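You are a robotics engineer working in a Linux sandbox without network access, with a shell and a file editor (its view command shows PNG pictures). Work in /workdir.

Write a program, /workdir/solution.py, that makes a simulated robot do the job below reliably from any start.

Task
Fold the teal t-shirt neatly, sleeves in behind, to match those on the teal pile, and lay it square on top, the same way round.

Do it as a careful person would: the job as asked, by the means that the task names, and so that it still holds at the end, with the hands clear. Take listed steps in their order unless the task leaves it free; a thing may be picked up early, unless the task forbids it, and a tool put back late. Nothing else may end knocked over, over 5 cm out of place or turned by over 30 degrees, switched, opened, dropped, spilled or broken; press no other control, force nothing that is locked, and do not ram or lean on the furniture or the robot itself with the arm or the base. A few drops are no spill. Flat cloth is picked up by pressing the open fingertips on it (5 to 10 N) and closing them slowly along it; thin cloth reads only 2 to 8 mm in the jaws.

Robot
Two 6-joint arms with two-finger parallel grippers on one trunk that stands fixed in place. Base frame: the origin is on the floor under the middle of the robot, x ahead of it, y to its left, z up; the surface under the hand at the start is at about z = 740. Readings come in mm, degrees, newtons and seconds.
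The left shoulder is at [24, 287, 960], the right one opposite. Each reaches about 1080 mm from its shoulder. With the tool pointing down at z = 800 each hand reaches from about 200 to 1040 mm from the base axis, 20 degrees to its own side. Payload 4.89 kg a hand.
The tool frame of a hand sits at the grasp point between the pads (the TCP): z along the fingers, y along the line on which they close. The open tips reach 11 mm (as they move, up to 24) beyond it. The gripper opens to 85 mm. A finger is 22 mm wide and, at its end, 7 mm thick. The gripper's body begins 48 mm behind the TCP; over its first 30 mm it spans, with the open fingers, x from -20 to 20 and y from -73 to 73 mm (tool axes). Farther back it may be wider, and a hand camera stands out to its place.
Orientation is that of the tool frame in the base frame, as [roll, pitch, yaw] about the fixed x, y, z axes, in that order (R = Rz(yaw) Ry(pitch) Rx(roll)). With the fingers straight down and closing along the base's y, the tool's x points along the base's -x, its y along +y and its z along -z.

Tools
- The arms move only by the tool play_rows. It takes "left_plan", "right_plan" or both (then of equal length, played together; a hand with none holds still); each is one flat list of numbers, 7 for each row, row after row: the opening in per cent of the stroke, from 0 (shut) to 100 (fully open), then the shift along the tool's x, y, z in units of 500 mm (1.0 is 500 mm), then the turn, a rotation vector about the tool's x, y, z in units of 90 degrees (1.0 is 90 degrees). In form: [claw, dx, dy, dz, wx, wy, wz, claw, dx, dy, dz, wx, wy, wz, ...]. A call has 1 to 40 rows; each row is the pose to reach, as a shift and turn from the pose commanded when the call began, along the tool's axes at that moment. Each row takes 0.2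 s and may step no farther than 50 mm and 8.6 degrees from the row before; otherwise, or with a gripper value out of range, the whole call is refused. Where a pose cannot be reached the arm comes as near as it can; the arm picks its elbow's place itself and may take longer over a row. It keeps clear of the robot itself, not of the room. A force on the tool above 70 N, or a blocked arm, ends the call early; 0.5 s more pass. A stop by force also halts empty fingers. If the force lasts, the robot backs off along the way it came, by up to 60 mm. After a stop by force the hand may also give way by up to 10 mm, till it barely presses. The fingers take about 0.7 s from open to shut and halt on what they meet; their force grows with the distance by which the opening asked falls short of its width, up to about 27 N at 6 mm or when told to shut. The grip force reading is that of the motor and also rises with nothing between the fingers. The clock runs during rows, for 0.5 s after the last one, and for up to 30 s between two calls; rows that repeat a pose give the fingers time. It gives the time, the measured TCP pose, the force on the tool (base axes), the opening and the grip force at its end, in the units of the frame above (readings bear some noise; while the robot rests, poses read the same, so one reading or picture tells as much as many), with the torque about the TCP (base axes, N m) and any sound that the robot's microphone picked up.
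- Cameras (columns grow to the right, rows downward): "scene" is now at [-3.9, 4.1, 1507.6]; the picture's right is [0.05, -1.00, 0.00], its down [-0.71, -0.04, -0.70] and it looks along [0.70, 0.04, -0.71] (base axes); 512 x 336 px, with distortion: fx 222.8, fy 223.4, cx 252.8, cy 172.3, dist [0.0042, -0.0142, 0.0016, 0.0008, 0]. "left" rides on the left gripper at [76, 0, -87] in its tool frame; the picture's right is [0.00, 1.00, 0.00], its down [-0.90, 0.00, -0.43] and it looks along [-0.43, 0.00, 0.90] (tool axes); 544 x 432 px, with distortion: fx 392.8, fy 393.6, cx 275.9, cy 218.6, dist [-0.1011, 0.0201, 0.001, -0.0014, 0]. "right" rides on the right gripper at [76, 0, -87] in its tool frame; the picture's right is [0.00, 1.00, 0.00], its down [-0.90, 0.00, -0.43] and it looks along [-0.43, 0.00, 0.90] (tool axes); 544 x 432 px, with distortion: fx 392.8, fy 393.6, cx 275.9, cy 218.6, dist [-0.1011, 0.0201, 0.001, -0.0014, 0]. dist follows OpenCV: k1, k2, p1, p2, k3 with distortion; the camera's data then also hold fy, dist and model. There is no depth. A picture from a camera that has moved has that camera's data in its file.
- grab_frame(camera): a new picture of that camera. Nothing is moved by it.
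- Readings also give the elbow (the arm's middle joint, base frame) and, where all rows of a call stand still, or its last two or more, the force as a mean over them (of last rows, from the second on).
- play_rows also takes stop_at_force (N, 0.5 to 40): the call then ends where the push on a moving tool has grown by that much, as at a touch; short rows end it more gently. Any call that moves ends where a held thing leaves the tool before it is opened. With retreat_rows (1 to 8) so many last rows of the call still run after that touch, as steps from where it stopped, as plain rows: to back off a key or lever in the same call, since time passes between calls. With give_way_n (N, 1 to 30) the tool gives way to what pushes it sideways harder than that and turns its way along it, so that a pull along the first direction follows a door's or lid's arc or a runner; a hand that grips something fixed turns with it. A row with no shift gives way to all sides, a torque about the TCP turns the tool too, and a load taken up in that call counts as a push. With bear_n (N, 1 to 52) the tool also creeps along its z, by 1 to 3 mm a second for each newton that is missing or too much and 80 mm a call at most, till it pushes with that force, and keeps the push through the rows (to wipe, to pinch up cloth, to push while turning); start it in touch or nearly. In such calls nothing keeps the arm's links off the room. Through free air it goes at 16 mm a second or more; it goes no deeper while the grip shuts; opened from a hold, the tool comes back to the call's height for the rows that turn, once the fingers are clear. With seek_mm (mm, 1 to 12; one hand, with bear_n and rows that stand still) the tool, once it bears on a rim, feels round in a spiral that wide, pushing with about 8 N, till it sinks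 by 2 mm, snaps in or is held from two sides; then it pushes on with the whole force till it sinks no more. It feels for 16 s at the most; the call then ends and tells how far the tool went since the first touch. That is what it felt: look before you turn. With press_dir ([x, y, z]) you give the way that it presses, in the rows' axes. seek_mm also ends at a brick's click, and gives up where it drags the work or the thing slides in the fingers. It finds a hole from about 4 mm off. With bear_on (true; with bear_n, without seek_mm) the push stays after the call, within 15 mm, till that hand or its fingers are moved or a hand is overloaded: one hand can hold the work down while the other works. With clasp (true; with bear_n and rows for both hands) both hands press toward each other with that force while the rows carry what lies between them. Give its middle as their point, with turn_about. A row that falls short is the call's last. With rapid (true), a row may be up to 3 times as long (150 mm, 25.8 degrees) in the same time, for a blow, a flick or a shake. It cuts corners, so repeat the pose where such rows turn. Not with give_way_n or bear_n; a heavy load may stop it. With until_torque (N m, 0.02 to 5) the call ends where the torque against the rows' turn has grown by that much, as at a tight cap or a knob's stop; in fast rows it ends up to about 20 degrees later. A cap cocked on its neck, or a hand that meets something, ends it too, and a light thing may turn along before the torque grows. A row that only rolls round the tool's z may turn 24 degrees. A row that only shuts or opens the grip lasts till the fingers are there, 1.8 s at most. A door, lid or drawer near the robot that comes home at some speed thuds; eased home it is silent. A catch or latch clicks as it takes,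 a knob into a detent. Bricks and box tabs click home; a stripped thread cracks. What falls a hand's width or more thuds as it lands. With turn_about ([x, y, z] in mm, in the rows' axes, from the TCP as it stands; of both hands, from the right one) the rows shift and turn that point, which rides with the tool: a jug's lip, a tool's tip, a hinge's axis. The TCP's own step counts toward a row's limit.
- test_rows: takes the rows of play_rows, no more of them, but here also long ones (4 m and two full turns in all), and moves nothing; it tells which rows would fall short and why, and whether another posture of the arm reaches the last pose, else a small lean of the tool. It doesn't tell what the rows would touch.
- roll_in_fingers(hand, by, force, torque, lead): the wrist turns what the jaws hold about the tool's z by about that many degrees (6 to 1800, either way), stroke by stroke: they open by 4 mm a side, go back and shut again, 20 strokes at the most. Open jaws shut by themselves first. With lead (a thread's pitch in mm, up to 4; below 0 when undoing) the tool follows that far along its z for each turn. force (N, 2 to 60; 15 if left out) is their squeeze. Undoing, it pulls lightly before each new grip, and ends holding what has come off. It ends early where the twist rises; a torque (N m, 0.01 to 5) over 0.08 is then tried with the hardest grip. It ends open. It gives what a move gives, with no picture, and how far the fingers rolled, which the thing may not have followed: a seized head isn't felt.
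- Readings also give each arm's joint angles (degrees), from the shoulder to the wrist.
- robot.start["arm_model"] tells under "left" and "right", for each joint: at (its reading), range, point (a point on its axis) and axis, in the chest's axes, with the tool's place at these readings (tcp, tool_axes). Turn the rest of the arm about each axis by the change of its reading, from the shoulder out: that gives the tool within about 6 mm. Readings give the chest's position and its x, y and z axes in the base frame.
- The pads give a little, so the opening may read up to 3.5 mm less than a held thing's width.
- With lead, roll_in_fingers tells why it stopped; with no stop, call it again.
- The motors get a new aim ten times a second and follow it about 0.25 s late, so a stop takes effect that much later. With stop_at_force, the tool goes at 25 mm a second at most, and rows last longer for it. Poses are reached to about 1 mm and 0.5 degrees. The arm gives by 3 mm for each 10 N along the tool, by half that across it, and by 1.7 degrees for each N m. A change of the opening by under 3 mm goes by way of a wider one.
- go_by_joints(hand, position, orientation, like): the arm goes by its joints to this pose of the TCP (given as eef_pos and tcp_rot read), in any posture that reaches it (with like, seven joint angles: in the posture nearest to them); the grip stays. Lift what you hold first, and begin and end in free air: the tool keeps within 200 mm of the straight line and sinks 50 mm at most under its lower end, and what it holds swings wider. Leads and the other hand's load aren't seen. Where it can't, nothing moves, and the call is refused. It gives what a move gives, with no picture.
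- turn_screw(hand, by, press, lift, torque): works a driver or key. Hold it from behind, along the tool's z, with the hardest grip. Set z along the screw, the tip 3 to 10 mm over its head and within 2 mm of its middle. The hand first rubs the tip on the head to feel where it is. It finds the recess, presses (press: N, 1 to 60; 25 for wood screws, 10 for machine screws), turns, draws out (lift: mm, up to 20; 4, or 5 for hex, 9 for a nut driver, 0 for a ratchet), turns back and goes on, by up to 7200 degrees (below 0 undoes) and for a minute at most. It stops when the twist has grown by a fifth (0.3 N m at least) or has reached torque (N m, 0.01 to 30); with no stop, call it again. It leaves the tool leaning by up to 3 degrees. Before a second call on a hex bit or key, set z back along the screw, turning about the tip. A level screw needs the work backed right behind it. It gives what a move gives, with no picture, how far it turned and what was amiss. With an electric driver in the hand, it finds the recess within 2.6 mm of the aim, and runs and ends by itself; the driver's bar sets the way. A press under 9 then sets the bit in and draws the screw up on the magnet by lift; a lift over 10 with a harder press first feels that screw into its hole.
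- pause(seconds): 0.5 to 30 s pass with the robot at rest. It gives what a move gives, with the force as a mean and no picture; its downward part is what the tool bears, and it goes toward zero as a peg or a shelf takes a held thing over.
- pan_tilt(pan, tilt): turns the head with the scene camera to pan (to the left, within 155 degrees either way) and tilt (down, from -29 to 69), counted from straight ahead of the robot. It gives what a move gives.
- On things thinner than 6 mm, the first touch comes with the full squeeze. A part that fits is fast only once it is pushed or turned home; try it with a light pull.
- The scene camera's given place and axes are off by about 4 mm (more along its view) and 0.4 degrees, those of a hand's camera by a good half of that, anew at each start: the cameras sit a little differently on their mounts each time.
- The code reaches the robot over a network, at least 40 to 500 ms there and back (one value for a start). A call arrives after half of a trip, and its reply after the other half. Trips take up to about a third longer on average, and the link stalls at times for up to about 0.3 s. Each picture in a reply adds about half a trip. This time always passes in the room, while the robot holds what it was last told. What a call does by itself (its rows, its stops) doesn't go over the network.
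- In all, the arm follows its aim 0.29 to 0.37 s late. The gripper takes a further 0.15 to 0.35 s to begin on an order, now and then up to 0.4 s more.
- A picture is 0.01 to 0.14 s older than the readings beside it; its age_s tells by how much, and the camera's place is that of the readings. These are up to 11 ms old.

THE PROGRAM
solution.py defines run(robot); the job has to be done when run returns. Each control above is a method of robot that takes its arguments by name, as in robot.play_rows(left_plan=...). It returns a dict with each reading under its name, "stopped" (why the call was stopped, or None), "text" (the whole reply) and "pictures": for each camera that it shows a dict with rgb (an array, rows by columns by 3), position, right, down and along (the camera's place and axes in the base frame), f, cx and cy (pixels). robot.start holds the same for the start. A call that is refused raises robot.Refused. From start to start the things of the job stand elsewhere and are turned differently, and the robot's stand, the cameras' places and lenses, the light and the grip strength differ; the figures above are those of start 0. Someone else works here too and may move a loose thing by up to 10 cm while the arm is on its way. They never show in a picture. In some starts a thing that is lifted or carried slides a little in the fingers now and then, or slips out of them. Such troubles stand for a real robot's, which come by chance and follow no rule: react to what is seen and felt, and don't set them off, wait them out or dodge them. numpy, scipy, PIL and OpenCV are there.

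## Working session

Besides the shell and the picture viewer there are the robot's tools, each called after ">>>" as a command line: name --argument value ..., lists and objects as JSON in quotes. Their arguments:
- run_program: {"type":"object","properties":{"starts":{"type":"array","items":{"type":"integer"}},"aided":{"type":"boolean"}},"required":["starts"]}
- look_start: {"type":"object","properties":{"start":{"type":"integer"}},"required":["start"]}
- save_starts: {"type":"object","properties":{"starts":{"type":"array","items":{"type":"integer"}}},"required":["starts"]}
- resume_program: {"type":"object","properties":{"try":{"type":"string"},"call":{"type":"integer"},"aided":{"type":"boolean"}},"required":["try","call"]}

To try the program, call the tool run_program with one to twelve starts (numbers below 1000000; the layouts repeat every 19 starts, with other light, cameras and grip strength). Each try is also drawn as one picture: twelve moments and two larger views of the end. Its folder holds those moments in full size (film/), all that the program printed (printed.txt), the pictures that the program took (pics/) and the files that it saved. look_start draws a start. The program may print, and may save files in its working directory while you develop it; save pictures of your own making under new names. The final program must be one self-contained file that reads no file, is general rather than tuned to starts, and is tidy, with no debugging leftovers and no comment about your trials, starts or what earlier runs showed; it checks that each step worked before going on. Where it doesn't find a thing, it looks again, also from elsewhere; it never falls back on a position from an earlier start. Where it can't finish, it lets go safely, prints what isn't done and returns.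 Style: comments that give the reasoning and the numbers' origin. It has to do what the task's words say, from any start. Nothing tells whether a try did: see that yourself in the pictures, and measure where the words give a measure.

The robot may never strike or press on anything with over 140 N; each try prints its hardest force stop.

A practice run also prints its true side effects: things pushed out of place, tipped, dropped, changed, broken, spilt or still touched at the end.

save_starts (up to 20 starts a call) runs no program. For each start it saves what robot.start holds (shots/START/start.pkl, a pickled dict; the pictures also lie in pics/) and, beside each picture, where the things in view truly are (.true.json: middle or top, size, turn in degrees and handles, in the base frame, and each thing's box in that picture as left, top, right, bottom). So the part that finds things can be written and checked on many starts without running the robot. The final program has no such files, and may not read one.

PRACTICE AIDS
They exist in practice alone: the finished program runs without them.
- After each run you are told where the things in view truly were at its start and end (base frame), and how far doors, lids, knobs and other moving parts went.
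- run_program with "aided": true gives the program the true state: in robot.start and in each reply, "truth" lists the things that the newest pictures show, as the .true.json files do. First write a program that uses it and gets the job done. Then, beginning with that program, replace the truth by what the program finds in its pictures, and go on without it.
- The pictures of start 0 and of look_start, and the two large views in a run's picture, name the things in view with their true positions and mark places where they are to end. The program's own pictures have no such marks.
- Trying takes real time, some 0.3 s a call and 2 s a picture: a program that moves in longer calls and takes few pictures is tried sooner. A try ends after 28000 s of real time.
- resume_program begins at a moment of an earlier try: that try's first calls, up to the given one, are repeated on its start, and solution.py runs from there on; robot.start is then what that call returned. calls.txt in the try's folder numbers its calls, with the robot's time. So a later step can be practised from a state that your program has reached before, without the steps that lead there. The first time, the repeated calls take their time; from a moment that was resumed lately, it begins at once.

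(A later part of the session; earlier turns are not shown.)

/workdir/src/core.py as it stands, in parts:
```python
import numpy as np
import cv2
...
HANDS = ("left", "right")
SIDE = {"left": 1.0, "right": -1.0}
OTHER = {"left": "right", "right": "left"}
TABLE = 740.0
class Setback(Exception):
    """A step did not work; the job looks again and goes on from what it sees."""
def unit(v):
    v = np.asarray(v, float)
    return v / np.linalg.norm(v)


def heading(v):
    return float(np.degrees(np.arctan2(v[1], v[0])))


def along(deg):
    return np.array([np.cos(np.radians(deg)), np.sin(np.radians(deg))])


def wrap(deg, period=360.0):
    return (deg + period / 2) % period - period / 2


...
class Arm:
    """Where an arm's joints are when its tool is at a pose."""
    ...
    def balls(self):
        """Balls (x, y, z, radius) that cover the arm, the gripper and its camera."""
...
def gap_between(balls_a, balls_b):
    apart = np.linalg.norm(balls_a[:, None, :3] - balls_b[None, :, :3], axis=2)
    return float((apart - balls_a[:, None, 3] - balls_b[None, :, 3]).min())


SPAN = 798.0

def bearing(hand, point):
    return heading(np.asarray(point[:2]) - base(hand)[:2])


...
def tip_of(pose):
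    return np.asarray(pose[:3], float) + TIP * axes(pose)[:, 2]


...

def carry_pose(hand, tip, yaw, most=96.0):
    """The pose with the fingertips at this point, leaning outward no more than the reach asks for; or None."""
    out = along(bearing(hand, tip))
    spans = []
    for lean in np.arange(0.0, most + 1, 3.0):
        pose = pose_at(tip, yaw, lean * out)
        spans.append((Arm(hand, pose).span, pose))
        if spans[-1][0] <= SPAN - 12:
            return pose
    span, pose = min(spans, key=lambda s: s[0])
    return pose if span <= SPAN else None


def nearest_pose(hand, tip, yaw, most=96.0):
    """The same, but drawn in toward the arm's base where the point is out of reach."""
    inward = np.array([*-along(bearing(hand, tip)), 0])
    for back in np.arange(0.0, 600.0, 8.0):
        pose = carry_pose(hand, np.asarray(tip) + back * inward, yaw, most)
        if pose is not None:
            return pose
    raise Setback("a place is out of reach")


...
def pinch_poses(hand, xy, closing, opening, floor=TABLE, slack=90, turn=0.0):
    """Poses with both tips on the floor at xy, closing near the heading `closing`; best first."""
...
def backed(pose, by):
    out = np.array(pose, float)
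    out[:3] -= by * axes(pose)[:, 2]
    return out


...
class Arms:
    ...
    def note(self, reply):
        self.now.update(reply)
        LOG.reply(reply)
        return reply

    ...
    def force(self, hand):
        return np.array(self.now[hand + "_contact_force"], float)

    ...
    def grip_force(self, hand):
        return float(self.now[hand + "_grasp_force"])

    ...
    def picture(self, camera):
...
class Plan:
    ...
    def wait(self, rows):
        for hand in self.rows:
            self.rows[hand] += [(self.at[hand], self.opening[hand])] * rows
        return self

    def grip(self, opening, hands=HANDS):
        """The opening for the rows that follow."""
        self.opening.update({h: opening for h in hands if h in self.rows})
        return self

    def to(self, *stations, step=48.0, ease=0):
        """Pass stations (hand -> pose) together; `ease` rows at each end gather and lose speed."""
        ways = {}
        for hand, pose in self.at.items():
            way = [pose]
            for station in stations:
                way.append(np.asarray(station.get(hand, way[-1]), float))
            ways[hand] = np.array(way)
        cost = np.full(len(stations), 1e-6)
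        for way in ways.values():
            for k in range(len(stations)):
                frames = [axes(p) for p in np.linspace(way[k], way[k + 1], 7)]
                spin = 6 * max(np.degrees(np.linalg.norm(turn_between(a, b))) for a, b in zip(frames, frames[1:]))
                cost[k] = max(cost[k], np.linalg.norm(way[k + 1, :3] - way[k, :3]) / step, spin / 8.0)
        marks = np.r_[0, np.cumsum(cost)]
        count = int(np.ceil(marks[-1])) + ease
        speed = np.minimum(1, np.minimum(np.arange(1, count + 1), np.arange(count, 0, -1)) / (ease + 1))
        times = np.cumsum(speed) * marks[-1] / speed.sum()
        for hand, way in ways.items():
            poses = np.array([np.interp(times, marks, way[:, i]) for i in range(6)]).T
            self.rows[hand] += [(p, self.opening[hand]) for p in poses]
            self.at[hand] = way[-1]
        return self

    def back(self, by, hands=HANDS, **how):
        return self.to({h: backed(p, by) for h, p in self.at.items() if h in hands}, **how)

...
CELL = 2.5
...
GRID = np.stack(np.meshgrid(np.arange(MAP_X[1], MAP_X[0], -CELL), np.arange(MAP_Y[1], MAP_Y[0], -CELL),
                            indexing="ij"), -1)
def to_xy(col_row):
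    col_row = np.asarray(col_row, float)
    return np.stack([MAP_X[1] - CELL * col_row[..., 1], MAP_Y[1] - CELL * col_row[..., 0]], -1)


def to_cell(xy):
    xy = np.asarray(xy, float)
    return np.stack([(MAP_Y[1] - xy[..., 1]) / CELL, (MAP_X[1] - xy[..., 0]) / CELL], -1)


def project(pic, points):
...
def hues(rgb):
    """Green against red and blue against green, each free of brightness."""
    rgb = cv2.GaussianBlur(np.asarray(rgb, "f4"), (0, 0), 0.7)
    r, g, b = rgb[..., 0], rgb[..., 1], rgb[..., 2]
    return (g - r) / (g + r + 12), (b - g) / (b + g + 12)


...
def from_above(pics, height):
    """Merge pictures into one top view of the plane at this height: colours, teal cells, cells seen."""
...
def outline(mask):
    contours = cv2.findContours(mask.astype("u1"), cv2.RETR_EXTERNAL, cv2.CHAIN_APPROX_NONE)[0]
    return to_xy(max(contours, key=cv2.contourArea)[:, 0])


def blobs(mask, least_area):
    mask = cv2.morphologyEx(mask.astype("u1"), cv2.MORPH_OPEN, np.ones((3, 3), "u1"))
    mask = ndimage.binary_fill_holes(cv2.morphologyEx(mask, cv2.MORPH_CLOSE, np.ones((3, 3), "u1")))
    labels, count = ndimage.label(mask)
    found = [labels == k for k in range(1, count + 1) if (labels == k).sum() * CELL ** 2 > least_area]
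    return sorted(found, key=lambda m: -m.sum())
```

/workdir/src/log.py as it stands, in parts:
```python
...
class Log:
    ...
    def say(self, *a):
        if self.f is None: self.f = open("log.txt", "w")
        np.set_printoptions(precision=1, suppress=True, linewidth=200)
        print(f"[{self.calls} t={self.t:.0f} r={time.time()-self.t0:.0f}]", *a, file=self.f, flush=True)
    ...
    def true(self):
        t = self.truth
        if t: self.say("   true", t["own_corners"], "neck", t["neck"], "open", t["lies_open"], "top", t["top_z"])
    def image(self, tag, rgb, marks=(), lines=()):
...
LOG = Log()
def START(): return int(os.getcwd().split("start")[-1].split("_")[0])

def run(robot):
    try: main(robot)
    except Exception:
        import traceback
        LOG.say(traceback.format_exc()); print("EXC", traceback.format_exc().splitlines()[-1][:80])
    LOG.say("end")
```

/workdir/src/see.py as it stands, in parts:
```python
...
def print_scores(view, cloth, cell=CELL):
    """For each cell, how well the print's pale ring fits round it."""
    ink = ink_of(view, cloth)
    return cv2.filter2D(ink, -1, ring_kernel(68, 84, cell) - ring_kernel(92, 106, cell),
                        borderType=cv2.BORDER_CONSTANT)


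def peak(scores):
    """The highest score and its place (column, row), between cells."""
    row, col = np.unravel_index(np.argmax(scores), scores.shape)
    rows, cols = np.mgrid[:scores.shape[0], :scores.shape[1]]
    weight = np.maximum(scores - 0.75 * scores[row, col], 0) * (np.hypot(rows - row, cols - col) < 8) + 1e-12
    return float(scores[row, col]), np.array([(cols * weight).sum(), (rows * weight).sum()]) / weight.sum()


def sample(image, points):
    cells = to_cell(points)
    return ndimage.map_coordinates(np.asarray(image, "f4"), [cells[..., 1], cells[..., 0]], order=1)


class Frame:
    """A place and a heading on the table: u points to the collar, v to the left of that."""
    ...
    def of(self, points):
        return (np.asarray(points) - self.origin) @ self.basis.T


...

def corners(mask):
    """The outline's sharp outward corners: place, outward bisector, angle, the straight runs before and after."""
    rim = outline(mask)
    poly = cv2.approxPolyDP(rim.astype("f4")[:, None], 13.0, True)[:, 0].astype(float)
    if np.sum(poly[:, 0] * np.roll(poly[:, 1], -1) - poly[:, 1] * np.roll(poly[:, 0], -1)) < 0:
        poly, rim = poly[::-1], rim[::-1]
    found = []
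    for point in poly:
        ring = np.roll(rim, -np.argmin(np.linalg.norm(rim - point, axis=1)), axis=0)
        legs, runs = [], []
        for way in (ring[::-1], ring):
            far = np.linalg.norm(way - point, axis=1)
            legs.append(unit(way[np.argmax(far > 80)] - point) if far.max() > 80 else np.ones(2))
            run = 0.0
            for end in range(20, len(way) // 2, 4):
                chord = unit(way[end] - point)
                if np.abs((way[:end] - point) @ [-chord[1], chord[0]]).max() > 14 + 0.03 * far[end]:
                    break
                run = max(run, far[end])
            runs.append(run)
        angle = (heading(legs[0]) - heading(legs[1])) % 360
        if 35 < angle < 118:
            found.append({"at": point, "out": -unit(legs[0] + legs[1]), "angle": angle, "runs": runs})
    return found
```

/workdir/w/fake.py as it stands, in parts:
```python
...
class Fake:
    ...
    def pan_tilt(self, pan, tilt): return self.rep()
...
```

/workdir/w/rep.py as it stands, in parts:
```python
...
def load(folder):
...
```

```bash
cd /workdir; python3 - <<'E'
s=open('src/see.py').read()
a=s.index('def corners(mask)')
s=s[:a]+'''def corners(mask):
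    """The outline's sharp outward corners, each with the straight edge that leaves it on either side."""
    rim = outline(mask)
    poly = cv2.approxPolyDP(rim.astype("f4")[:, None], 13.0, True)[:, 0].astype(float)
    if np.sum(poly[:, 0] * np.roll(poly[:, 1], -1) - poly[:, 1] * np.roll(poly[:, 0], -1)) < 0:
        rim = rim[::-1]
    found = []
    for point in poly:
        ring = np.roll(rim, -np.argmin(np.linalg.norm(rim - point, axis=1)), axis=0)
        legs, edges = [], []
        for sense, way in ((-1, ring[::-1]), (1, ring)):
            far = np.linalg.norm(way - point, axis=1)
            legs.append(unit(way[np.argmax(far > 80)] - point) if far.max() > 80 else np.ones(2))
            last = 1
            for end in range(20, len(way) // 2, 3):
                chord = unit(way[end] - point)
                if np.abs((way[:end] - point) @ [-chord[1], chord[0]]).max() > 14 + 0.03 * far[end]:
                    break
                last = end if far[end] > far[last] else last
            beyond = way[(last + 40) % len(way)] - way[last]
            edges.append({"length": far[last], "end": way[last],
                          "bend": sense * wrap(heading(beyond) - heading(way[last] - point))})
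        angle = (heading(legs[0]) - heading(legs[1])) % 360
        if 35 < angle < 118:
            found.append({"at": point, "out": -unit(legs[0] + legs[1]), "angle": angle, "edges": edges,
                          "run": min(e["length"] for e in edges)})
    return sorted(found, key=lambda c: -c["run"])


def tip_near(mask, point, inset):
    """A place `inset` inside the cloth's tip next to this point, and the way that the tip points."""
    cells = GRID[mask]
    near = cells[np.linalg.norm(cells - point, axis=1) < 90]
    out = unit(point - near.mean(0))
    reach = near @ out
    return near[reach > reach.max() - 8].mean(0) - out * (inset - 4), out


def hem_pair(mask):
    """Both hem corners: a square corner whose edge is as long as the hem and ends in an outward turn."""
    for corner in corners(mask):
        for edge in corner["edges"]:
            if corner["run"] > 200 and corner["angle"] > 70 and 405 < edge["length"] < 500 and edge["bend"] > 55:
                return corner["at"], edge["end"]
    return None


def fit_line(u, v):
    """v as a straight function of u, unswayed by a few stray points; and the typical miss."""
    keep = np.ones(len(u), bool)
    for _ in range(4):
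        line = np.polyfit(u[keep], v[keep], 1)
        miss = np.abs(np.polyval(line, u) - v)
        keep = miss <= max(3.0, np.percentile(miss, 70))
    return line, float(np.percentile(miss, 85))


def edge_from(mask, start, direction, most=700):
    """How far the cloth goes on from `start` in a direction."""
    steps = np.arange(0.0, most)
    return float(steps[np.argmax(sample(mask, start + steps[:, None] * direction) < 0.5)])


def long_shape(view, mask):
    """The shirt as it lies print up: a frame at the print along its side edges, its length and its width."""
    score, cell = peak(print_scores(view, mask))
    if score < 0.15:
        return None
    middle, cells = to_xy(cell), GRID[mask]
    yaw = max(np.arange(0, 360, 3), key=lambda a: (middle - cells[::7]).dot(along(a)).clip(100).mean())
    frame = Frame(middle, yaw)
    for _ in range(3):
        hem = np.median([edge_from(mask, frame.at(0, v), -frame.basis[0]) for v in (-90, 0, 90)])
        if hem < 330:
            return None
        u = np.linspace(-hem + 45, -110, 16)
        sides = [fit_line(u, np.array([s * edge_from(mask, frame.at(q, 0), s * frame.basis[1]) for q in u]))
                 for s in (1, -1)]
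        slope = (sides[0][0][0] + sides[1][0][0]) / 2
        frame = Frame(middle, frame.yaw + np.degrees(np.arctan(slope)))
    top = np.percentile(frame.of(cells)[:, 0], 99.8)
    left, right = (np.polyval(line, -250) for line, _ in sides)
    return {"frame": frame, "top": top, "hem": hem, "left": left, "right": right, "width": left - right,
            "rough": max(miss for _, miss in sides), "taper": sides[0][0][0] - sides[1][0][0]}
'''
open('src/see.py','w').write(s)
E
cat > src/job.py <<'E'


PILE_TOP = 779.0
EDGE = 585.0
WIDE, LONG = 278.0, 360.0
HIGH = 1360.0


class Hold:
    """Both hands holding the cloth on one line, which is moved and turned as a whole."""

    def __init__(self, arms):
        left, right = arms.tip("left"), arms.tip("right")
        self.mid = (left + right) / 2
        self.half = np.linalg.norm((left - right)[:2]) / 2
        self.line = heading(left - right)
        self.yaw = {h: arms.pose(h)[3] for h in HANDS}

    def tips(self, mid, line, half):
        return {h: np.asarray(mid, float) + [*(SIDE[h] * half * along(line)), 0] for h in HANDS}

    def turned(self, hand, tip, line):
        out = bearing(hand, tip)
        return float(np.clip(self.yaw[hand] + wrap(line - self.line), out - 135, out + 135))

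    def reaches(self, mid, line=90.0, most=96.0):
        return all(carry_pose(h, t, self.turned(h, t, line), most) is not None
                   for h, t in self.tips(mid, line, self.half).items())

    def farthest(self, x, y, z, line=90.0):
        while x > 600 and not self.reaches([x, y, z], line):
            x -= 8
        return x

    def at(self, mid, line=90.0, half=None, most=96.0):
        tips = self.tips(mid, line, self.half if half is None else half)
        return {h: nearest_pose(h, t, self.turned(h, t, line), most) for h, t in tips.items()}

    def way(self, start, end, count=4, lines=(90.0, 90.0), half=None):
        start, end = np.asarray(start, float), np.asarray(end, float)
        return [self.at(start + t * (end - start), lines[0] + t * wrap(lines[1] - lines[0]), half)
                for t in np.linspace(0, 1, count + 1)[1:]]


class Job:
    def __init__(self, robot):
        self.robot = robot
        self.arms = Arms(robot)
        self.pile = None
        self.used = []
        self.k = START()

    # ------------------------------------------------------------ looking
    def look_poses(self, y):
        return {"left": nearest_pose("left", [670, max(y + 190, 60), 1240], 0),
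                "right": nearest_pose("right", [650, min(y - 190, -20), 1240], 0)}

    def survey(self, cameras=("left", "right", "scene"), height=TABLE + 8, tag="look"):
        """A top view, and the loose shirt in it."""
        self.pics = [self.arms.picture(camera) for camera in cameras]
        self.view, cloth, self.seen = from_above(self.pics, height)
        LOG.keep(tag, self.pics); LOG.true()
        if self.pile is None:
            self.find_pile()
        u, v = np.moveaxis(self.pile.of(GRID), -1, 0)
        cloth &= (GRID[..., 0] > EDGE - 15) & ~((np.abs(u) < 235) & (v < 158))
        found = blobs(cloth, 25000)
        if not found:
            LOG.image("none", self.view)
            raise Setback("the shirt is not in view")
        return found[0]

    def find_pile(self):
        view, cloth, _ = from_above(self.pics, PILE_TOP)
        pile = find_pile(view, cloth, GRID[..., 1] < -330)
        LOG.say("pile", pile and (pile.origin, round(pile.yaw, 1)))
        if pile is None:
            raise Setback("the pile is not in view")
        self.pile = pile

    def hanging(self, tag):
        """What the head camera sees below the hands: length, width at half of it, and whether the print shows."""
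        pic = self.arms.picture("scene")
        left, right = self.arms.tip("left"), self.arms.tip("right")
        over, down = np.meshgrid(np.arange(-500, 500, 4.0), np.arange(-40, 860, 4.0))
        points = (left + right) / 2 + over[..., None] * unit(right - left) - down[..., None] * [0, 0, 1]
        u, v = project(pic, points)
        view = cv2.remap(pic["rgb"], u, v, cv2.INTER_LINEAR)
        cloth = cv2.remap(pic["teal"].astype("u1"), u, v, cv2.INTER_NEAREST) > 0
        cloth &= (np.abs(over) < np.linalg.norm(left - right) / 2 + 60) & (points[..., 2] > TABLE - 10)
        LOG.image(tag, view); LOG.keep(tag, (pic, left, right)); LOG.true()
        found = blobs(cloth, 5000)
        if not found:
            raise Setback("nothing hangs from the hands")
        length = down[found[0]].max()
        width = 4.0 * found[0][np.argmin(np.abs(down[:, 0] - length / 2))].sum()
        score = print_scores(view, found[0], 4.0).max()
        LOG.say("  hang", length, width, round(score, 2))
        return length, width, score > 0.08

    # ------------------------------------------------------------ gripping
    def grips(self, points, closing, opening, floor=TABLE, slack=90, turn=0.0):
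        """Poses for pinching at these points that keep the arms apart, or None."""
        options = [[(cost, hand, pose) for cost, pose in
                    pinch_poses(hand, points[hand], closing[hand], opening, floor, slack, turn)[:8]] for hand in points]
        for choice in sorted(itertools.product(*options), key=lambda c: sum(o[0] for o in c)):
            poses = {hand: pose for _, hand, pose in choice}
            if all(gap_between(*(Arm(h, backed(poses[h], by) if h in poses else self.arms.pose(h)).balls()
                                 for h in HANDS)) > 25 for by in (0, 110)):
                return poses
        return None

    def pinch(self, poses, opening, press=7):
        arms = self.arms
        if poses is None:
            raise Setback("no way to reach the cloth")
        LOG.say("pinch", poses)
        arms.plan(poses).grip(opening).to({h: backed(p, 110) for h, p in poses.items()}).back(-60).back(-34, step=14).play()
        plan = arms.plan(poses).wait(4)
        for width in np.linspace(opening, 0, 7)[1:]:
            plan.grip(width).wait(1)
        plan.wait(1).play(bear_n=press)
        LOG.say("  shut", [(arms.tip(h), arms.width(h), arms.grip_force(h)) for h in poses])
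        for _ in range(2):
            weak = [h for h in poses if arms.grip_force(h) < 14 and arms.width(h) > 1]
            if weak:
                plan = arms.plan(weak)
                for hand in weak:
                    plan.grip(arms.width(hand) + 3.5, [hand])
                plan.wait(1).grip(0).wait(1).play(bear_n=press - 2)
                LOG.say("  again", [(h, arms.width(h), arms.grip_force(h)) for h in weak])
        self.check(poses)

    def check(self, hands=HANDS):
        for hand in hands:
            if self.arms.width(hand) < 0.7:
                raise Setback("the %s hand holds no cloth" % hand)

    def let_go(self, y, hands=HANDS):
        LOG.say("  let go", [(self.arms.tip(h), self.arms.width(h), self.arms.grip_force(h)) for h in hands])
        self.used = [self.arms.tip(h)[:2] for h in hands]
        self.arms.plan(hands).grip(42).wait(1).back(70, step=25).grip(85).back(50).to(self.look_poses(y)).play()

    def hang_up(self, x, y, z, most, line=90.0, slack=0.95, step=48.0, lift=130):
        """Lift what both hands hold, turn it to face the robot and draw it taut."""
        arms, hold = self.arms, Hold(self.arms)
        up = np.array([*hold.mid[:2], TABLE + lift])
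        turn = abs(wrap(line - hold.line))
        way = hold.way(up, [x, y, z], 2 + int(turn // 20), (hold.line, line), hold.half * slack)
        arms.plan().to(hold.at(up, hold.line), *way, step=step, ease=2).play()
        self.check()
        plan = arms.plan()
        apart = np.array([*along(line), 0, 0, 0, 0]) * (most - hold.half * slack)
        plan.to({h: p + SIDE[h] * apart for h, p in plan.at.items()}).play(stop_at_force=3)
        hold = Hold(arms)
        LOG.say("  taut", round(2 * hold.half), [(arms.force(h), arms.width(h), arms.grip_force(h)) for h in HANDS])
        self.check()
        hold.half -= 4
        return hold

    def lay(self, hold, y, start, end, length, height=35.0):
        """Let the hanging cloth down so that it lands at x = start and is drawn out to x = end."""
        top = [hold.farthest(start, y, TABLE + length + 10), y, TABLE + length + 10]
        self.arms.plan().to(hold.at(top), ease=2).to(*hold.way(top, [end, y, TABLE + height]), ease=2).play()

    # ------------------------------------------------------------ opening the shirt out
    def two_points(self, mask, ends):
        tips = [tip_near(mask, end, 21) for end in ends]
        tips.sort(key=lambda t: -t[0][1])
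        for first, second in (tips, tips[::-1]):
            points = {"left": first[0], "right": second[0]}
            turn = wrap(90 - heading(first[0] - second[0]))
            closing = {"left": heading(first[1]) + 90, "right": heading(second[1]) + 90}
            poses = self.grips(points, closing, 50, turn=turn) if abs(turn) < 125 else None
            if poses:
                return poses
        return None

    def open_out(self, mask):
        rim, choices = outline(mask), []
        pair = hem_pair(mask)
        if pair:
            choices.append(("hem", pair))
        for corner in corners(mask):
            if corner["run"] > 170 and all(np.linalg.norm(corner["at"] - p) > 90 for p in self.used):
                choices.append(("corner", (corner["at"], rim[np.argmax(np.linalg.norm(rim - corner["at"], axis=1))])))
        long = np.linalg.eigh(np.cov(GRID[mask].T))[1][:, 1]
        for turn in (0, 20, -20, 45, -45, 90):
            reach = rim @ along(heading(long) + turn)
            choices.append(("ends", (rim[reach > reach.max() - 12].mean(0), rim[reach < reach.min() + 12].mean(0))))
        for kind, ends in choices:
            poses = self.two_points(mask, ends)
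            if poses:
                break
        LOG.image(kind, self.view, [tip_of(p) for p in (poses or {}).values()], [rim])
        self.pinch(poses, 50)
        y = 10.0 if kind == "hem" else 200.0
        hold = self.hang_up(820, y, HIGH + 20 if kind == "hem" else HIGH, 430)
        length, width, _ = self.hanging("hang")
        if 380 < 2 * hold.half < 490 and length > 570 and width > 370:
            self.by_the_side(hold)
        else:
            self.lay(hold, 200, 1000, 630, length)
            self.let_go(200)

    def by_the_side(self, hold):
        """From the hang by the hem: lay the shoulders down, take one of them, and lay the shirt print up."""
        arms = self.arms
        self.lay(hold, 10, 950, 400, 645, height=90)
        self.check(["left"])
        hem = arms.tip("left")
        arms.plan(["right"]).grip(60).wait(1).grip(85).back(100).to({"right": nearest_pose("right", [650, -20, 1240], 0)}).play()
        mask = self.survey(("right", "scene"), tag="shoulder")
        start = np.array([EDGE + 60, hem[1] - 25])
        shoulder = start + [edge_from(mask, start, along(0)) - 22, 0]
        LOG.image("shoulder", self.view, [shoulder], [outline(mask)])
        self.pinch(self.grips({"right": shoulder}, {"right": 110}, 50, turn=-90), 50)
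        y = self.middle()
        hold = self.hang_up(820, y, HIGH, 360, lift=260)
        _, _, facing = self.hanging("side")
        if facing:
            self.lay(hold, y, 560, 1020, 450)
        else:
            self.lay(hold, y, 1060, 605, 450)
        self.let_go(y)

    def middle(self):
        return max(self.pile.origin[1] + 610, 100.0)

    # ------------------------------------------------------------ folding
    def fold_sides(self, mask, shape):
        arms, frame = self.arms, shape["frame"]
        near = -np.sign(frame.basis[1][0])
        centre = (shape["left"] + shape["right"]) / 2
        fold = near * (WIDE / 2 + 4)
        line = Frame(frame.at(0, fold + centre / 2), frame.yaw)
        across = self.k % 2
        inset = 17
        ends = [line.at(s * (edge_from(mask, line.origin, s * line.basis[0]) - inset), 0) for s in (1, -1)]
        ends.sort(key=lambda p: -p[1])
        LOG.image("flat", self.view, ends, [outline(mask)])
        opening = 44 if across else 54
        self.pinch(self.grips(dict(zip(HANDS, ends)), dict.fromkeys(HANDS, frame.yaw + 90 * across), opening, slack=20), opening)
        y, far = self.middle(), 930.0
        hold = self.hang_up(far - 235, y, TABLE + 545, Hold(arms).half + 30, slack=0.99)
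        self.hanging("fold1")
        turn_at = [far + 12, y, TABLE + 265]
        plan = arms.plan().to(*hold.way([far - 235, y, TABLE + 520], turn_at, 3), step=32, ease=2).wait(1)
        plan.to(*hold.way(turn_at, [far - WIDE + 5, y, TABLE + 22], 3), step=32, ease=2).play()
        self.let_go(y)

    def fold_hem(self, mask, shape):
        arms, frame, pile = self.arms, shape["frame"], self.pile
        line = Frame(frame.at(shape["top"] - LONG - 4, 0), frame.yaw)
        across = (self.k // 2) % 2
        inset = 18 if across else 15
        ends = {h: line.at(0, SIDE[h] * (edge_from(mask, line.origin, SIDE[h] * line.basis[1]) - inset)) for h in HANDS}
        LOG.image("strip", self.view, ends.values(), [outline(mask)])
        opening = 50 if across else 60
        self.pinch(self.grips(ends, dict.fromkeys(HANDS, frame.yaw + 90 * (1 - across)), opening, slack=20,
                              turn=wrap(pile.yaw - frame.yaw)), opening)
        hold = Hold(arms)
        way = pile.yaw + 90
        if self.k % 3 == 2:
            shift, floor = np.zeros(2), PILE_TOP
            while not hold.reaches([*(pile.at(180, 0) + shift), floor + LONG], way):
                shift += 5 * along(138)
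        else:
            shift, floor = pile.basis[1] * 330, TABLE
            while not hold.reaches([*(pile.at(180, 0) + shift), floor + LONG], way):
                shift -= 5 * pile.basis[0]
        self.goal = goal = Frame(pile.origin + shift, pile.yaw)
        LOG.say("goal", goal.origin, shift)
        hold = self.hang_up(*goal.at(60, 0), floor + LONG + 45, hold.half + 20, way, slack=0.99, step=36, lift=300)
        self.hanging("fold2")
        top = [*goal.at(178, 0), floor + LONG + 5]
        plan = arms.plan().to(hold.at(top, way), step=24, ease=3).wait(2)
        plan.to(*hold.way(top, [*goal.at(-178, 0), floor + 30], 4, (way, way)), step=30, ease=2).play()
        if self.k % 3 == 2:
            self.let_go(-150, ["right"])
            self.slide_diagonal()
        else:
            self.let_go(goal.origin[1])

    def final_look(self, tag):
        pose = nearest_pose("right", [*self.pile.at(-130, 20), 1240], 0)
        self.arms.plan(["right"]).to({"right": pose}).play()
        self.pics = [self.arms.picture(c) for c in ("right", "scene")]
        self.view, self.cloth, _ = from_above(self.pics, PILE_TOP + 12)
        LOG.keep(tag, self.pics); LOG.true()
        LOG.image(tag, self.view, [], [self.pile.at(np.array([186, 186, -186, -186]), np.array([143, -143, -143, 143]))])

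    def slide_diagonal(self):
        arms, pile, goal = self.arms, self.pile, self.goal
        self.final_look("pile0")
        point = goal.at(95, -WIDE / 2 + 15)
        self.pinch(self.grips({"right": point}, {"right": pile.yaw + 90}, 60, PILE_TOP, slack=20), 60)
        shift = np.array([*(pile.origin - goal.origin), 0])
        tips, yaw = {h: arms.tip(h) for h in HANDS}, {h: arms.pose(h)[3] for h in HANDS}
        way = [{h: nearest_pose(h, [*(tips[h] + t * shift)[:2], PILE_TOP + z], yaw[h], 42) for h in HANDS}
               for t, z in ((0.05, 35), (0.5, 40), (1, 25))]
        arms.plan().to(*way, step=20, ease=2).play()
        self.let_go(-150)
        self.final_look("pile1")

    def slide_side(self, mask):
        arms, pile = self.arms, self.pile
        local = pile.of(GRID[mask])
        near, far = np.percentile(local[:, 0], [0.5, 99.8])
        right, left = np.percentile(local[:, 1], [1, 99])
        LOG.say("packet", near, far, right, left)

        def on_edge(u):
            start = pile.at(u, (left + right) / 2)
            return start - pile.basis[1] * (edge_from(mask, start, -pile.basis[1]) - 15)
        shift = -pile.at((near + far) / 2 + 4, (left + right) / 2) + pile.origin
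        if self.k % 3 == 0:
            points = {"left": on_edge(near + 25), "right": on_edge(far - 120)}
        else:
            points = {"right": on_edge((near + far) / 2 - 15)}
        LOG.image("packet", self.view, points.values(), [outline(mask)])
        self.pinch(self.grips(points, dict.fromkeys(points, pile.yaw + 90), 60, slack=30), 60)
        tips, yaw = {h: arms.tip(h)[:2] for h in points}, {h: arms.pose(h)[3] for h in points}

        def station(hands, t, z):
            return {h: nearest_pose(h, [*(tips[h] + t * shift), z], yaw[h], 42) for h in hands}
        done = 0.1
        if "left" in points:
            while carry_pose("left", [*(tips["left"] + (done + 0.02) * shift), PILE_TOP + 30], yaw["left"], 42) is not None:
                done += 0.02
        arms.plan(points).to(station(points, 0.03, PILE_TOP + 15), station(points, done, PILE_TOP + 30), step=20, ease=2).play()
        LOG.say("both to", done)
        if "left" in points:
            self.let_go(-150, ["left"])
        arms.plan(["right"]).to(station(["right"], 0.8, PILE_TOP + 35), station(["right"], 1, PILE_TOP + 22), step=20, ease=2).play()
        self.let_go(-150, ["right"])
        self.final_look("pile1")

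    def put_down(self):
        """After a setback: bring whatever is still held back onto the table and let go."""
        arms = self.arms
        held = [h for h in HANDS if arms.opening[h] == 0 and arms.width(h) >= 0.7]
        if len(held) == 2:
            hold = Hold(arms)
            arms.plan().to(hold.at([*hold.mid[:2], max(hold.mid[2], 950)], hold.line), hold.at([800, 150, HIGH])).play()
            self.lay(hold, 150, 1000, 630, 450)
        elif held:
            hand, other = held[0], OTHER[held[0]]
            yaw, tip = arms.pose(hand)[3], arms.tip(hand)
            yaw = float(np.clip(yaw, -90, 90))
            arms.plan([other]).grip(85).back(60).to({other: nearest_pose(other, [520, 520 * SIDE[other], 1150], 0)}).play()
            ys = (-80, 480) if hand == "left" else (260, -220)
            way = [[*tip[:2], max(tip[2], 1000)], [740, ys[0], HIGH], [780, ys[1], TABLE + 50]]
            arms.plan([hand]).to(*({hand: nearest_pose(hand, p, yaw)} for p in way), ease=2).play()
        self.let_go(150)

    def step(self):
        """Look, and do the next thing that the shirt's state calls for. True when all is done."""
        mask = self.survey()
        shape = long_shape(self.view, mask)
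        LOG.say("shape", shape and {k: (round(v, 2) if k != "frame" else (v.origin, round(v.yaw))) for k, v in shape.items()})
        lengthwise = shape and abs(wrap(shape["frame"].yaw + 90)) < 25 and 600 < shape["top"] + shape["hem"] < 730
        if lengthwise and 400 < shape["width"] < 500:
            self.fold_sides(mask, shape)
        elif lengthwise and 220 < shape["width"] < 350:
            self.fold_hem(mask, shape)
            if self.k % 3 != 2:
                self.slide_side(self.survey(height=TABLE + 18))
            return True
        else:
            self.open_out(mask)
        return False


def main(robot):
    job = Job(robot)
    job.arms.note(robot.pan_tilt(pan=0, tilt=38))
    job.arms.plan().grip(85).to({"left": job.look_poses(-100)["left"], "right": nearest_pose("right", [670, -430, 1240], 0)}).play()
    while job.arms.now["time"] < 215:
        try:
            if job.step():
                break
        except Setback as why:
            LOG.say("SETBACK", why)
            job.put_down()
    print("t", round(job.arms.now["time"]))
E
sed -i 's/^import numpy as np/import itertools\n\nimport numpy as np/' src/core.py
cat > build.sh <<'E'
#!/bin/bash
cd /workdir/src; cat core.py see.py log.py "$@" > ../solution.py; python3 -c "import ast;ast.parse(open('/workdir/solution.py').read())"
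E
cat > w/dry.py <<'E'
"""Dry run with synthetic top views: heap -> doubled -> triangle -> shoulder -> flat -> strip -> packet."""
import sys,os,pickle,time,numpy as np,cv2
sys.path.insert(0,'/workdir/w'); from fake import Fake
k=int(sys.argv[1]); os.makedirs(f'/tmp/dry_start{k}',exist_ok=True); os.chdir(f'/tmp/dry_start{k}'); os.system('rm -f *')
exec(open('/workdir/solution.py').read())
L=lambda s,n: pickle.load(open(f'/workdir/runs/006_start{s}/d{n}.pkl','rb'))[0]
def real(s,n,dy=0):
    v,c,_=from_above(L(s,n+'_look'),748); sh=int(-dy/CELL); return np.roll(v,sh,1),np.roll(c,sh,1)
def synth(poly,o,yaw):
    f=Frame(o,yaw); v=np.zeros((*GRID.shape[:2],3),'u1'); v[:]=(170,120,70)
    P=np.array(poly,float); P=np.vstack([P,P[::-1]*[1,-1]])
    cv2.fillPoly(v,[to_cell(f.at(P[:,0],P[:,1])).astype('i4')],(45,100,90)); cv2.circle(v,tuple(int(q) for q in to_cell(f.origin)),30,(210,200,170),3)
    return v,hues(v)[0]>0.05
flat=[(240,77),(190,200),(90,360),(-45,290),(-30,232),(-440,232)]
views=[real(k%12,'005'),real(1,'018',80),real(4,'031',90),real(4,'046',-90),synth(flat,(820,40),-88),synth([(240,77),(205,139),(-440,139)],(790,40),-91),None]
hangs=[(350,500,False),(430,300,False),(645,450,True),(570,600,k%2==1),(500,600,True),(360,280,False)]
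pics=dict(zip(('left','right','scene'),L(k%12,'005_look')))
fa=from_above; state={'i':0}
def survey(self,cameras=None,height=0,tag=''):
    self.pics=list(pics.values())
    if self.pile is None: self.find_pile()
    w=views.pop(0) or synth([(240,77),(205,139),(-120,139)],self.goal.at(-60,0),self.goal.yaw)
    self.view,cloth=w
    u,v=np.moveaxis(self.pile.of(GRID),-1,0); cloth=cloth&(GRID[...,0]>570)&~((abs(u)<235)&(v<158))
    return blobs(cloth,25000)[0]
Job.survey=survey; Job.hanging=lambda s,t: hangs.pop(0)
op=Arms.play
def play(self,rows,**o):
    n=len(next(iter(rows.values()))); worst=[1e9,0,0,1e9]
    for i in range(n if 'stop_at_force' not in o else 1):
        A={h:Arm(h,rows[h][i][0] if h in rows else self.pose(h)) for h in HANDS}
        B={h:a.balls() for h,a in A.items()}
        worst=[min(worst[0],gap_between(*B.values())),max(worst[1],*(a.span for a in A.values())),max(worst[2],*(abs(a.roll) for a in A.values())),min(worst[3],*((b[:,2]-b[:,3]).min() for b in B.values()))]
    if worst[0]<40 or worst[1]>803 or worst[2]>150: LOG.say('   !! gap/span/roll/low',np.array(worst))
    if 'stop_at_force' in o:
        want={'c':None}; d=np.linalg.norm(self.tip('left')-self.tip('right')); tgt=[530,610,445,635,d+8,d+8][6-len(hangs)]
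        rows={h:[(self.pose(h)+np.r_[unit(r[-1][0][:3]-self.pose(h)[:3])*min(45,(tgt-d)/2),0,0,0],0)] for h,r in rows.items()}; o={}
    return op(self,rows,**o)
Arms.play=play
r=Fake(lambda c,s:pics[c]); r.s['left_grasp_force']=r.s['right_grasp_force']=25
t=time.time(); run(r); print('cpu',round(time.time()-t,1))
E
./build.sh job.py; python3 w/dry.py 0; cut -c1-230 /tmp/dry_start0/log.txt | grep -v -e shut -e taut; for k in 1 2 3 5 10 11; do python3 w/dry.py $k; grep -e '!!' -e SETB -e Error -e goal /tmp/dry_start$k/log.txt; done
```

```text
t 154
cpu 1.2
[2 t=2 r=0] pile (array([ 861.6, -474. ]), -3.2)
[2 t=2 r=0] shape None
[2 t=2 r=0] pinch {'left': array([836.3, 174.4, 760.2, -82.5,   0. ,  -0. ]), 'right': array([ 897.1, -264.7,  760.2,  -80.5,   -0. ,    0. ])}
[7 t=19 r=1]   let go [(array([630. , 451.6, 775. ]), 4.0, 25.0), (array([630. , -51.6, 775. ]), 4.0, 25.0)]
[8 t=24 r=1] shape None
[8 t=24 r=1] pinch {'left': array([647.3, 487. , 760.2, 103.3,   0. ,  -0. ]), 'right': array([872.4, -35. , 760.2, -38.5,   0. ,  -0. ])}
[8 t=24 r=1]    !! gap/span/roll/low [326.5 803.5  83.7 758.2]
[13 t=42 r=1]   let go [(array([630., 501., 775.]), 4.0, 25.0), (array([ 630., -101.,  775.]), 4.0, 25.0)]
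[14 t=46 r=1] shape None
[14 t=46 r=1] pinch {'left': array([965. ,  90.7, 762.4, -19. ,  15.1,  -5.2]), 'right': array([ 605.1,  -53.4,  760.2, -122.2,    0. ,    0. ])}
[20 t=69 r=1] SETBACK no way to reach the cloth
[20 t=69 r=1]    !! gap/span/roll/low [328.7 817.7  58.5 832. ]
[22 t=80 r=1]   let go [(array([780., 480., 790.]), 4.0, 25.0), (array([ 520., -520., 1150.]), 85.0, 25.0)]
[23 t=84 r=1] shape {'frame': (array([820.,  40.]), 272), 'top': np.float64(236.15), 'hem': np.float64(443.0), 'left': np.float64(234.89), 'right': np.float64(-232.45), 'width': np.float64(467.34), 'rough': 1.14, 'taper': np.float
[23 t=84 r=1] pinch {'left': array([663.3, 459.9, 759.4,   1.9,   0. ,   0. ]), 'right': array([ 684.4, -162.7,  759.4,    1.9,    0. ,    0. ])}
[28 t=102 r=1]   let go [(array([657. , 449.5, 762. ]), 4.0, 25.0), (array([ 657. , -177.5,  762. ]), 4.0, 25.0)]
[29 t=106 r=1] shape {'frame': (array([790.,  40.]), 269), 'top': np.float64(237.56), 'hem': np.float64(443.0), 'left': np.float64(141.76), 'right': np.float64(-139.82), 'width': np.float64(281.58), 'rough': 1.19, 'taper': np.floa
[29 t=106 r=1] pinch {'left': array([919.2, 164.1, 758.2, -91. ,  -0. ,  -0. ]), 'right': array([668.3, 168.6, 758.2, -91. ,   0. ,   0. ])}
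[29 t=106 r=1]    !! gap/span/roll/low [ 36.4 800.6 125.9 756.2]
[31 t=113 r=1] goal [ 855.2 -143.1] [ -6.4 330.9]
[31 t=113 r=1]    !! gap/span/roll/low [ 11.3 786.4 125.9 767.7]
[34 t=127 r=1]   let go [(array([684.4,  -9.1, 770. ]), 4.0, 25.0), (array([ 670.5, -257.2,  770. ]), 4.0, 25.0)]
[35 t=130 r=1] packet -202.52268719678565 156.32717974981756 193.77949866770274 469.3971357472857
[35 t=130 r=1] pinch {'left': array([ 702.9, -259.2,  760.1,   -3.2,   12. ,   -0.7]), 'right': array([ 909.3, -271.8,  758.2,   -3.2,    0. ,   -0. ])}
[38 t=140 r=1] both to 0.48000000000000015
[38 t=140 r=1]   let go [(array([ 703.9, -418.6,  809. ]), 4.0, 25.0)]
[40 t=148 r=1]   let go [(array([ 909.8, -603.9,  801. ]), 4.0, 25.0)]
[44 t=154 r=2] end
t 150
cpu 1.2
[8 t=24 r=1]    !! gap/span/roll/low [326.5 803.5  83.7 758.2]
[20 t=69 r=1] SETBACK no way to reach the cloth
[20 t=69 r=1]    !! gap/span/roll/low [328.7 817.7  58.5 832. ]
[29 t=107 r=1]    !! gap/span/roll/low [ 36.7 800.6 125.9 756.2]
[31 t=114 r=1] goal [ 850.8 -159. ] [-10.7 329.8]
[31 t=114 r=1]    !! gap/span/roll/low [ 12.  786.4 125.9 768. ]
t 150
cpu 1.4
[8 t=24 r=1]    !! gap/span/roll/low [326.5 803.5  83.7 758.2]
[20 t=69 r=1] SETBACK no way to reach the cloth
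[20 t=69 r=1]    !! gap/span/roll/low [328.7 817.7  58.5 832. ]
[29 t=106 r=1]    !! gap/span/roll/low [ 30.9 798.1  35.8 758.2]
[31 t=112 r=1] goal [ 656. -439.] [-159.8  143.9]
[31 t=112 r=1]    !! gap/span/roll/low [  9.3 783.6 128.8 770. ]
t 157
cpu 1.2
[8 t=25 r=1]    !! gap/span/roll/low [326.5 803.5  83.7 758.2]
[20 t=70 r=1] SETBACK no way to reach the cloth
[20 t=70 r=1]    !! gap/span/roll/low [328.7 817.7  58.5 832. ]
[29 t=108 r=1]    !! gap/span/roll/low [ 30.9 798.1  35.8 758.2]
[31 t=115 r=1] goal [ 797.8 -196. ] [ -1.3 330. ]
[31 t=115 r=1]    !! gap/span/roll/low [  8.  785.  113.8 770. ]
t 150
cpu 1.3
[8 t=24 r=1]    !! gap/span/roll/low [326.5 803.5  83.7 758.2]
[20 t=69 r=1] SETBACK no way to reach the cloth
[20 t=69 r=1]    !! gap/span/roll/low [328.7 817.7  58.5 832. ]
[29 t=108 r=1]    !! gap/span/roll/low [ 36.7 800.6 125.9 756.2]
[31 t=115 r=1] goal [ 699.2 -398.7] [-100.3   90.3]
[31 t=115 r=1]    !! gap/span/roll/low [ 13.8 786.4 125.9 768. ]
t 150
cpu 1.1
[8 t=25 r=1]    !! gap/span/roll/low [326.5 803.5  83.7 758.2]
[20 t=70 r=1] SETBACK no way to reach the cloth
[20 t=70 r=1]    !! gap/span/roll/low [328.7 817.7  58.5 832. ]
[29 t=106 r=1]    !! gap/span/roll/low [ 32.5 798.1  35.8 758.2]
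[31 t=113 r=1] goal [ 822.  -150.2] [-13.8 329.7]
[31 t=113 r=1]    !! gap/span/roll/low [  8.2 784.1 112.8 770.1]
t 151
cpu 1.3
[8 t=24 r=1]    !! gap/span/roll/low [326.5 803.5  83.7 758.2]
[20 t=69 r=1] SETBACK no way to reach the cloth
[20 t=69 r=1]    !! gap/span/roll/low [328.7 817.7  58.5 832. ]
[29 t=107 r=1]    !! gap/span/roll/low [ 30.9 798.1  35.8 758.2]
[31 t=114 r=1] goal [ 708.9 -376. ] [-163.5  147.2]
[31 t=114 r=1]    !! gap/span/roll/low [  8.6 783.6 125.4 769.7]
```

```bash
cd /workdir; cat > /tmp/t.py <<'E'
exec(open('/workdir/solution.py').read())
np.set_printoptions(precision=0,suppress=True,linewidth=200)
def why(pl,pr):
    A,B=Arm('left',pl).balls(),Arm('right',pr).balls()
    D=np.linalg.norm(A[:,None,:3]-B[None,:,:3],axis=2)-A[:,None,3]-B[None,:,3]
    i,j=np.unravel_index(D.argmin(),D.shape); return round(D.min()),A[i],B[j]
for hem in ([400,230,830],[380,230,800],[350,280,830],[330,330,830],[400,330,800]):
  pl=nearest_pose('left',hem,20)
  for x in (820,880):
    o=pinch_poses('right',[x,205],110,50,turn=-90)
    print(hem,x,len(o),o[0][1],why(pl,o[0][1]),why(pl,backed(o[0][1],110))[0])
print()
for z in (760,900,1040,1150):
  for ang in (0,20,45,70,90):
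    mid=np.array([795,165*(1-ang/90)-143*ang/90]) if z>900 else np.array([795,165])
    d=along(ang)*125
    pl=nearest_pose('left',[*(mid+d),z],ang-90); pr=nearest_pose('right',[*(mid-d),z],ang-90)
    if z>900 or ang==0: print(z,ang,pl[3:],pr[3:],why(pl,pr))
E
python3 /tmp/t.py
```

```text
[400, 230, 830] 820 12 [822. 206. 763.  20.  23.   8.] (176, array([400., 230., 910.,  48.]), array([641., 115., 938.,  44.])) 151
[400, 230, 830] 880 7 [876. 203. 763.  20.  38.  14.] (193, array([400., 230., 900.,  48.]), array([654., 104., 875.,  44.])) 154
[380, 230, 800] 820 12 [822. 206. 763.  20.  23.   8.] (197, array([380., 230., 947.,  44.]), array([641., 115., 938.,  44.])) 168
[380, 230, 800] 880 7 [876. 203. 763.  20.  38.  14.] (207, array([ 380.,  230., 1012.,   44.]), array([ 347.,  -81., 1013.,   62.])) 170
[350, 280, 830] 820 12 [822. 206. 763.  20.  23.   8.] (243, array([350., 280., 910.,  48.]), array([641., 115., 938.,  44.])) 220
[350, 280, 830] 880 7 [876. 203. 763.  20.  38.  14.] (255, array([ 350.,  280., 1010.,   44.]), array([ 347.,  -81., 1013.,   62.])) 224
[330, 330, 830] 820 12 [822. 206. 763.  20.  23.   8.] (287, array([330., 330., 910.,  48.]), array([641., 115., 938.,  44.])) 267
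[330, 330, 830] 880 7 [876. 203. 763.  20.  38.  14.] (304, array([330., 330., 900.,  48.]), array([654., 104., 875.,  44.])) 272
[400, 330, 800] 820 12 [822. 206. 763.  20.  23.   8.] (235, array([400., 330., 947.,  44.]), array([641., 115., 938.,  44.])) 218
[400, 330, 800] 880 7 [876. 203. 763.  20.  38.  14.] (248, array([400., 330., 870.,  48.]), array([654., 104., 875.,  44.])) 227

760 0 [-90.   3.  -1.] [-90.   0.   0.] (37, array([ 793.,  184., 1016.,   44.]), array([ 670.,  165., 1022.,   44.]))
900 0 [-90.   6.  -2.] [-90.   0.   0.] (25, array([ 780.,  188., 1149.,   44.]), array([ 670.,  165., 1145.,   44.]))
1040 0 [-90.  14.  -4.] [-90.   4.   4.] (16, array([ 745.,  198., 1264.,   44.]), array([ 654.,  150., 1251.,   44.]))
1040 20 [-70.  14.  -5.] [-70.   0.   0.] (50, array([ 738.,  178., 1264.,   44.]), array([ 678.,   54., 1252.,   44.]))
1040 45 [-45.  14.  -5.] [-45.   0.   0.] (133, array([ 766.,  135., 1278.,   44.]), array([ 707.,  -77., 1285.,   44.]))
1040 70 [-20.   8.  -4.] [-20.   0.   0.] (155, array([ 828.,   48., 1109.,   48.]), array([ 752., -192., 1110.,   48.]))
1040 90 [ 0.  8. -5.] [0. 0. 0.] (160, array([ 786.,  -12., 1109.,   48.]), array([ 795., -268., 1110.,   48.]))
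1150 0 [-90.  26.  -8.] [-90.  13.  12.] (22, array([ 704.,  211., 1332.,   44.]), array([ 637.,  133., 1290.,   44.]))
1150 20 [-70.  26.  -8.] [-70.   5.   4.] (53, array([ 698.,  191., 1332.,   44.]), array([ 643.,  118., 1259.,   20.]))
1150 45 [-45.  22.  -9.] [-45.   0.   0.] (139, array([ 758.,  143., 1378.,   44.]), array([ 707.,  -77., 1362.,   44.]))
1150 70 [-20.  19.  -9.] [-20.   0.   0.] (158, array([ 815.,   54., 1215.,   48.]), array([ 752., -192., 1220.,   48.]))
1150 90 [ 0. 15. -9.] [0. 0. 0.] (166, array([ 776.,   -7., 1217.,   48.]), array([ 795., -268., 1220.,   48.]))
```

```bash
cd /workdir; python3 - <<'E'
s=open('src/core.py').read()
s=s.replace('''def carry_pose(hand, tip, yaw, most=96.0):''','''def carry_pose(hand, tip, yaw, most=96.0, least=0.0):''').replace('''for lean in np.arange(0.0, most + 1, 3.0):
        pose = pose_at''','''for lean in np.arange(least, most + 1, 3.0):
        pose = pose_at''')
s=s.replace('''def nearest_pose(hand, tip, yaw, most=96.0):''','''def nearest_pose(hand, tip, yaw, most=96.0, least=0.0):''').replace("back * inward, yaw, most)","back * inward, yaw, most, least)")
s=s.replace('''            self.rows[hand] += [(p, self.opening[hand]) for p in poses]
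''','''            for pose in poses:
                arm = Arm(hand, pose)
                pose[:3] -= max(0.0, arm.span - SPAN - 8) * unit(arm.wrist - arm.root)
            self.rows[hand] += [(p, self.opening[hand]) for p in poses]
''').replace("def to(self, *stations, step=48.0","def to(self, *stations, step=46.0")
s=s.replace('''def bearing(hand, point):''','''def gap_of(poses):
    return gap_between(*(Arm(h, poses[h]).balls() for h in HANDS))


def bearing(hand, point):''')
open('src/core.py','w').write(s)
s=open('src/job.py').read()
s=s.replace('''        return {h: nearest_pose(h, t, self.turned(h, t, line), most) for h, t in tips.items()}
''','''        inner = min(HANDS, key=lambda h: tips[h][0])
        for least in (0, 9, 18, 27, 36):
            poses = {h: nearest_pose(h, t, self.turned(h, t, line), most, least * (h == inner)) for h, t in tips.items()}
            if gap_of(poses) > 45:
                break
        return poses
''')
s=s.replace('''            if all(gap_between(*(Arm(h, backed(poses[h], by) if h in poses else self.arms.pose(h)).balls()
                                 for h in HANDS)) > 25 for by in (0, 110)):''','''            if all(gap_of({h: backed(poses[h], by) if h in poses else self.arms.pose(h) for h in HANDS}) > 22
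                   for by in (0, 110)):''')
s=s.replace('''self.lay(hold, 10, 950, 400, 645, height=90)''','''self.lay(hold, 0, 925, 370, 645, height=90)''').replace('y = 10.0 if kind','y = 0.0 if kind')
s=s.replace('''        LOG.image("shoulder"''','''        while not pinch_poses("right", shoulder, 110, 50, slack=30) and shoulder[0] > EDGE + 60:
            shoulder[0] -= 12
        LOG.image("shoulder"''').replace("step=48.0, lift","step=46.0, lift")
open('src/job.py','w').write(s)
E
./build.sh job.py; for k in 0 1 2 3 5 10 11; do python3 w/dry.py $k; grep -e '!!' -e SETB -e Error -e goal /tmp/dry_start$k/log.txt; done;  cut -c1-200 /tmp/dry_start1/log.txt | grep -e pinch -e 'let go' | sed -n 5,8p
```

```text
t 162
cpu 1.3
[8 t=24 r=1]    !! gap/span/roll/low [326.5 803.5  83.7 758.2]
[32 t=114 r=1]    !! gap/span/roll/low [ 36.4 800.6 125.9 756.2]
[34 t=121 r=1] goal [ 855.2 -143.1] [ -6.4 330.9]
t 159
cpu 1.3
[8 t=24 r=1]    !! gap/span/roll/low [326.5 803.5  83.7 758.2]
[32 t=115 r=1]    !! gap/span/roll/low [ 36.7 800.6 125.9 756.2]
[34 t=123 r=1] goal [ 850.8 -159. ] [-10.7 329.8]
t 159
cpu 1.4
[8 t=24 r=1]    !! gap/span/roll/low [326.5 803.5  83.7 758.2]
[32 t=114 r=1]    !! gap/span/roll/low [ 31.4 798.1  35.8 758.2]
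[34 t=121 r=1] goal [ 656. -439.] [-159.8  143.9]
t 166
cpu 1.4
[8 t=25 r=1]    !! gap/span/roll/low [326.5 803.5  83.7 758.2]
[32 t=116 r=1]    !! gap/span/roll/low [ 31.4 798.1  35.8 758.2]
[34 t=123 r=1] goal [ 797.8 -196. ] [ -1.3 330. ]
t 159
cpu 1.4
[8 t=25 r=1]    !! gap/span/roll/low [326.5 803.5  83.7 758.2]
[32 t=116 r=1]    !! gap/span/roll/low [ 36.7 800.6 125.9 756.2]
[34 t=123 r=1] goal [ 699.2 -398.7] [-100.3   90.3]
t 158
cpu 1.2
[8 t=25 r=1]    !! gap/span/roll/low [326.5 803.5  83.7 758.2]
[32 t=115 r=1]    !! gap/span/roll/low [ 32.5 798.1  35.8 758.2]
[34 t=122 r=1] goal [ 822.  -150.2] [-13.8 329.7]
t 160
cpu 1.5
[8 t=24 r=1]    !! gap/span/roll/low [326.5 803.5  83.7 758.2]
[32 t=115 r=1]    !! gap/span/roll/low [ 31.4 798.1  35.8 758.2]
[34 t=122 r=1] goal [ 708.9 -376. ] [-163.5  147.2]
[14 t=46 r=1] pinch {'left': array([965. ,  90.7, 762.4, -19. ,  15.1,  -5.2]), 'right': array([ 605.1,  -53.4,  760.2, -122.2,    0. ,    0. ])}
[20 t=69 r=1] pinch {'right': array([896.1, 191.2, 762.5,  30. ,  34.6,  20. ])}
[25 t=88 r=1]   let go [(array([1020. ,  413.4,  775. ]), 4.0, 25.0), (array([1020. , -171.1,  775. ]), 4.0, 25.0)]
[26 t=93 r=1] pinch {'left': array([663.3, 459.9, 761.1,  91.9,  -0. ,   0. ]), 'right': array([ 684.4, -162.7,  761.1,   91.9,   -0. ,    0. ])}
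```

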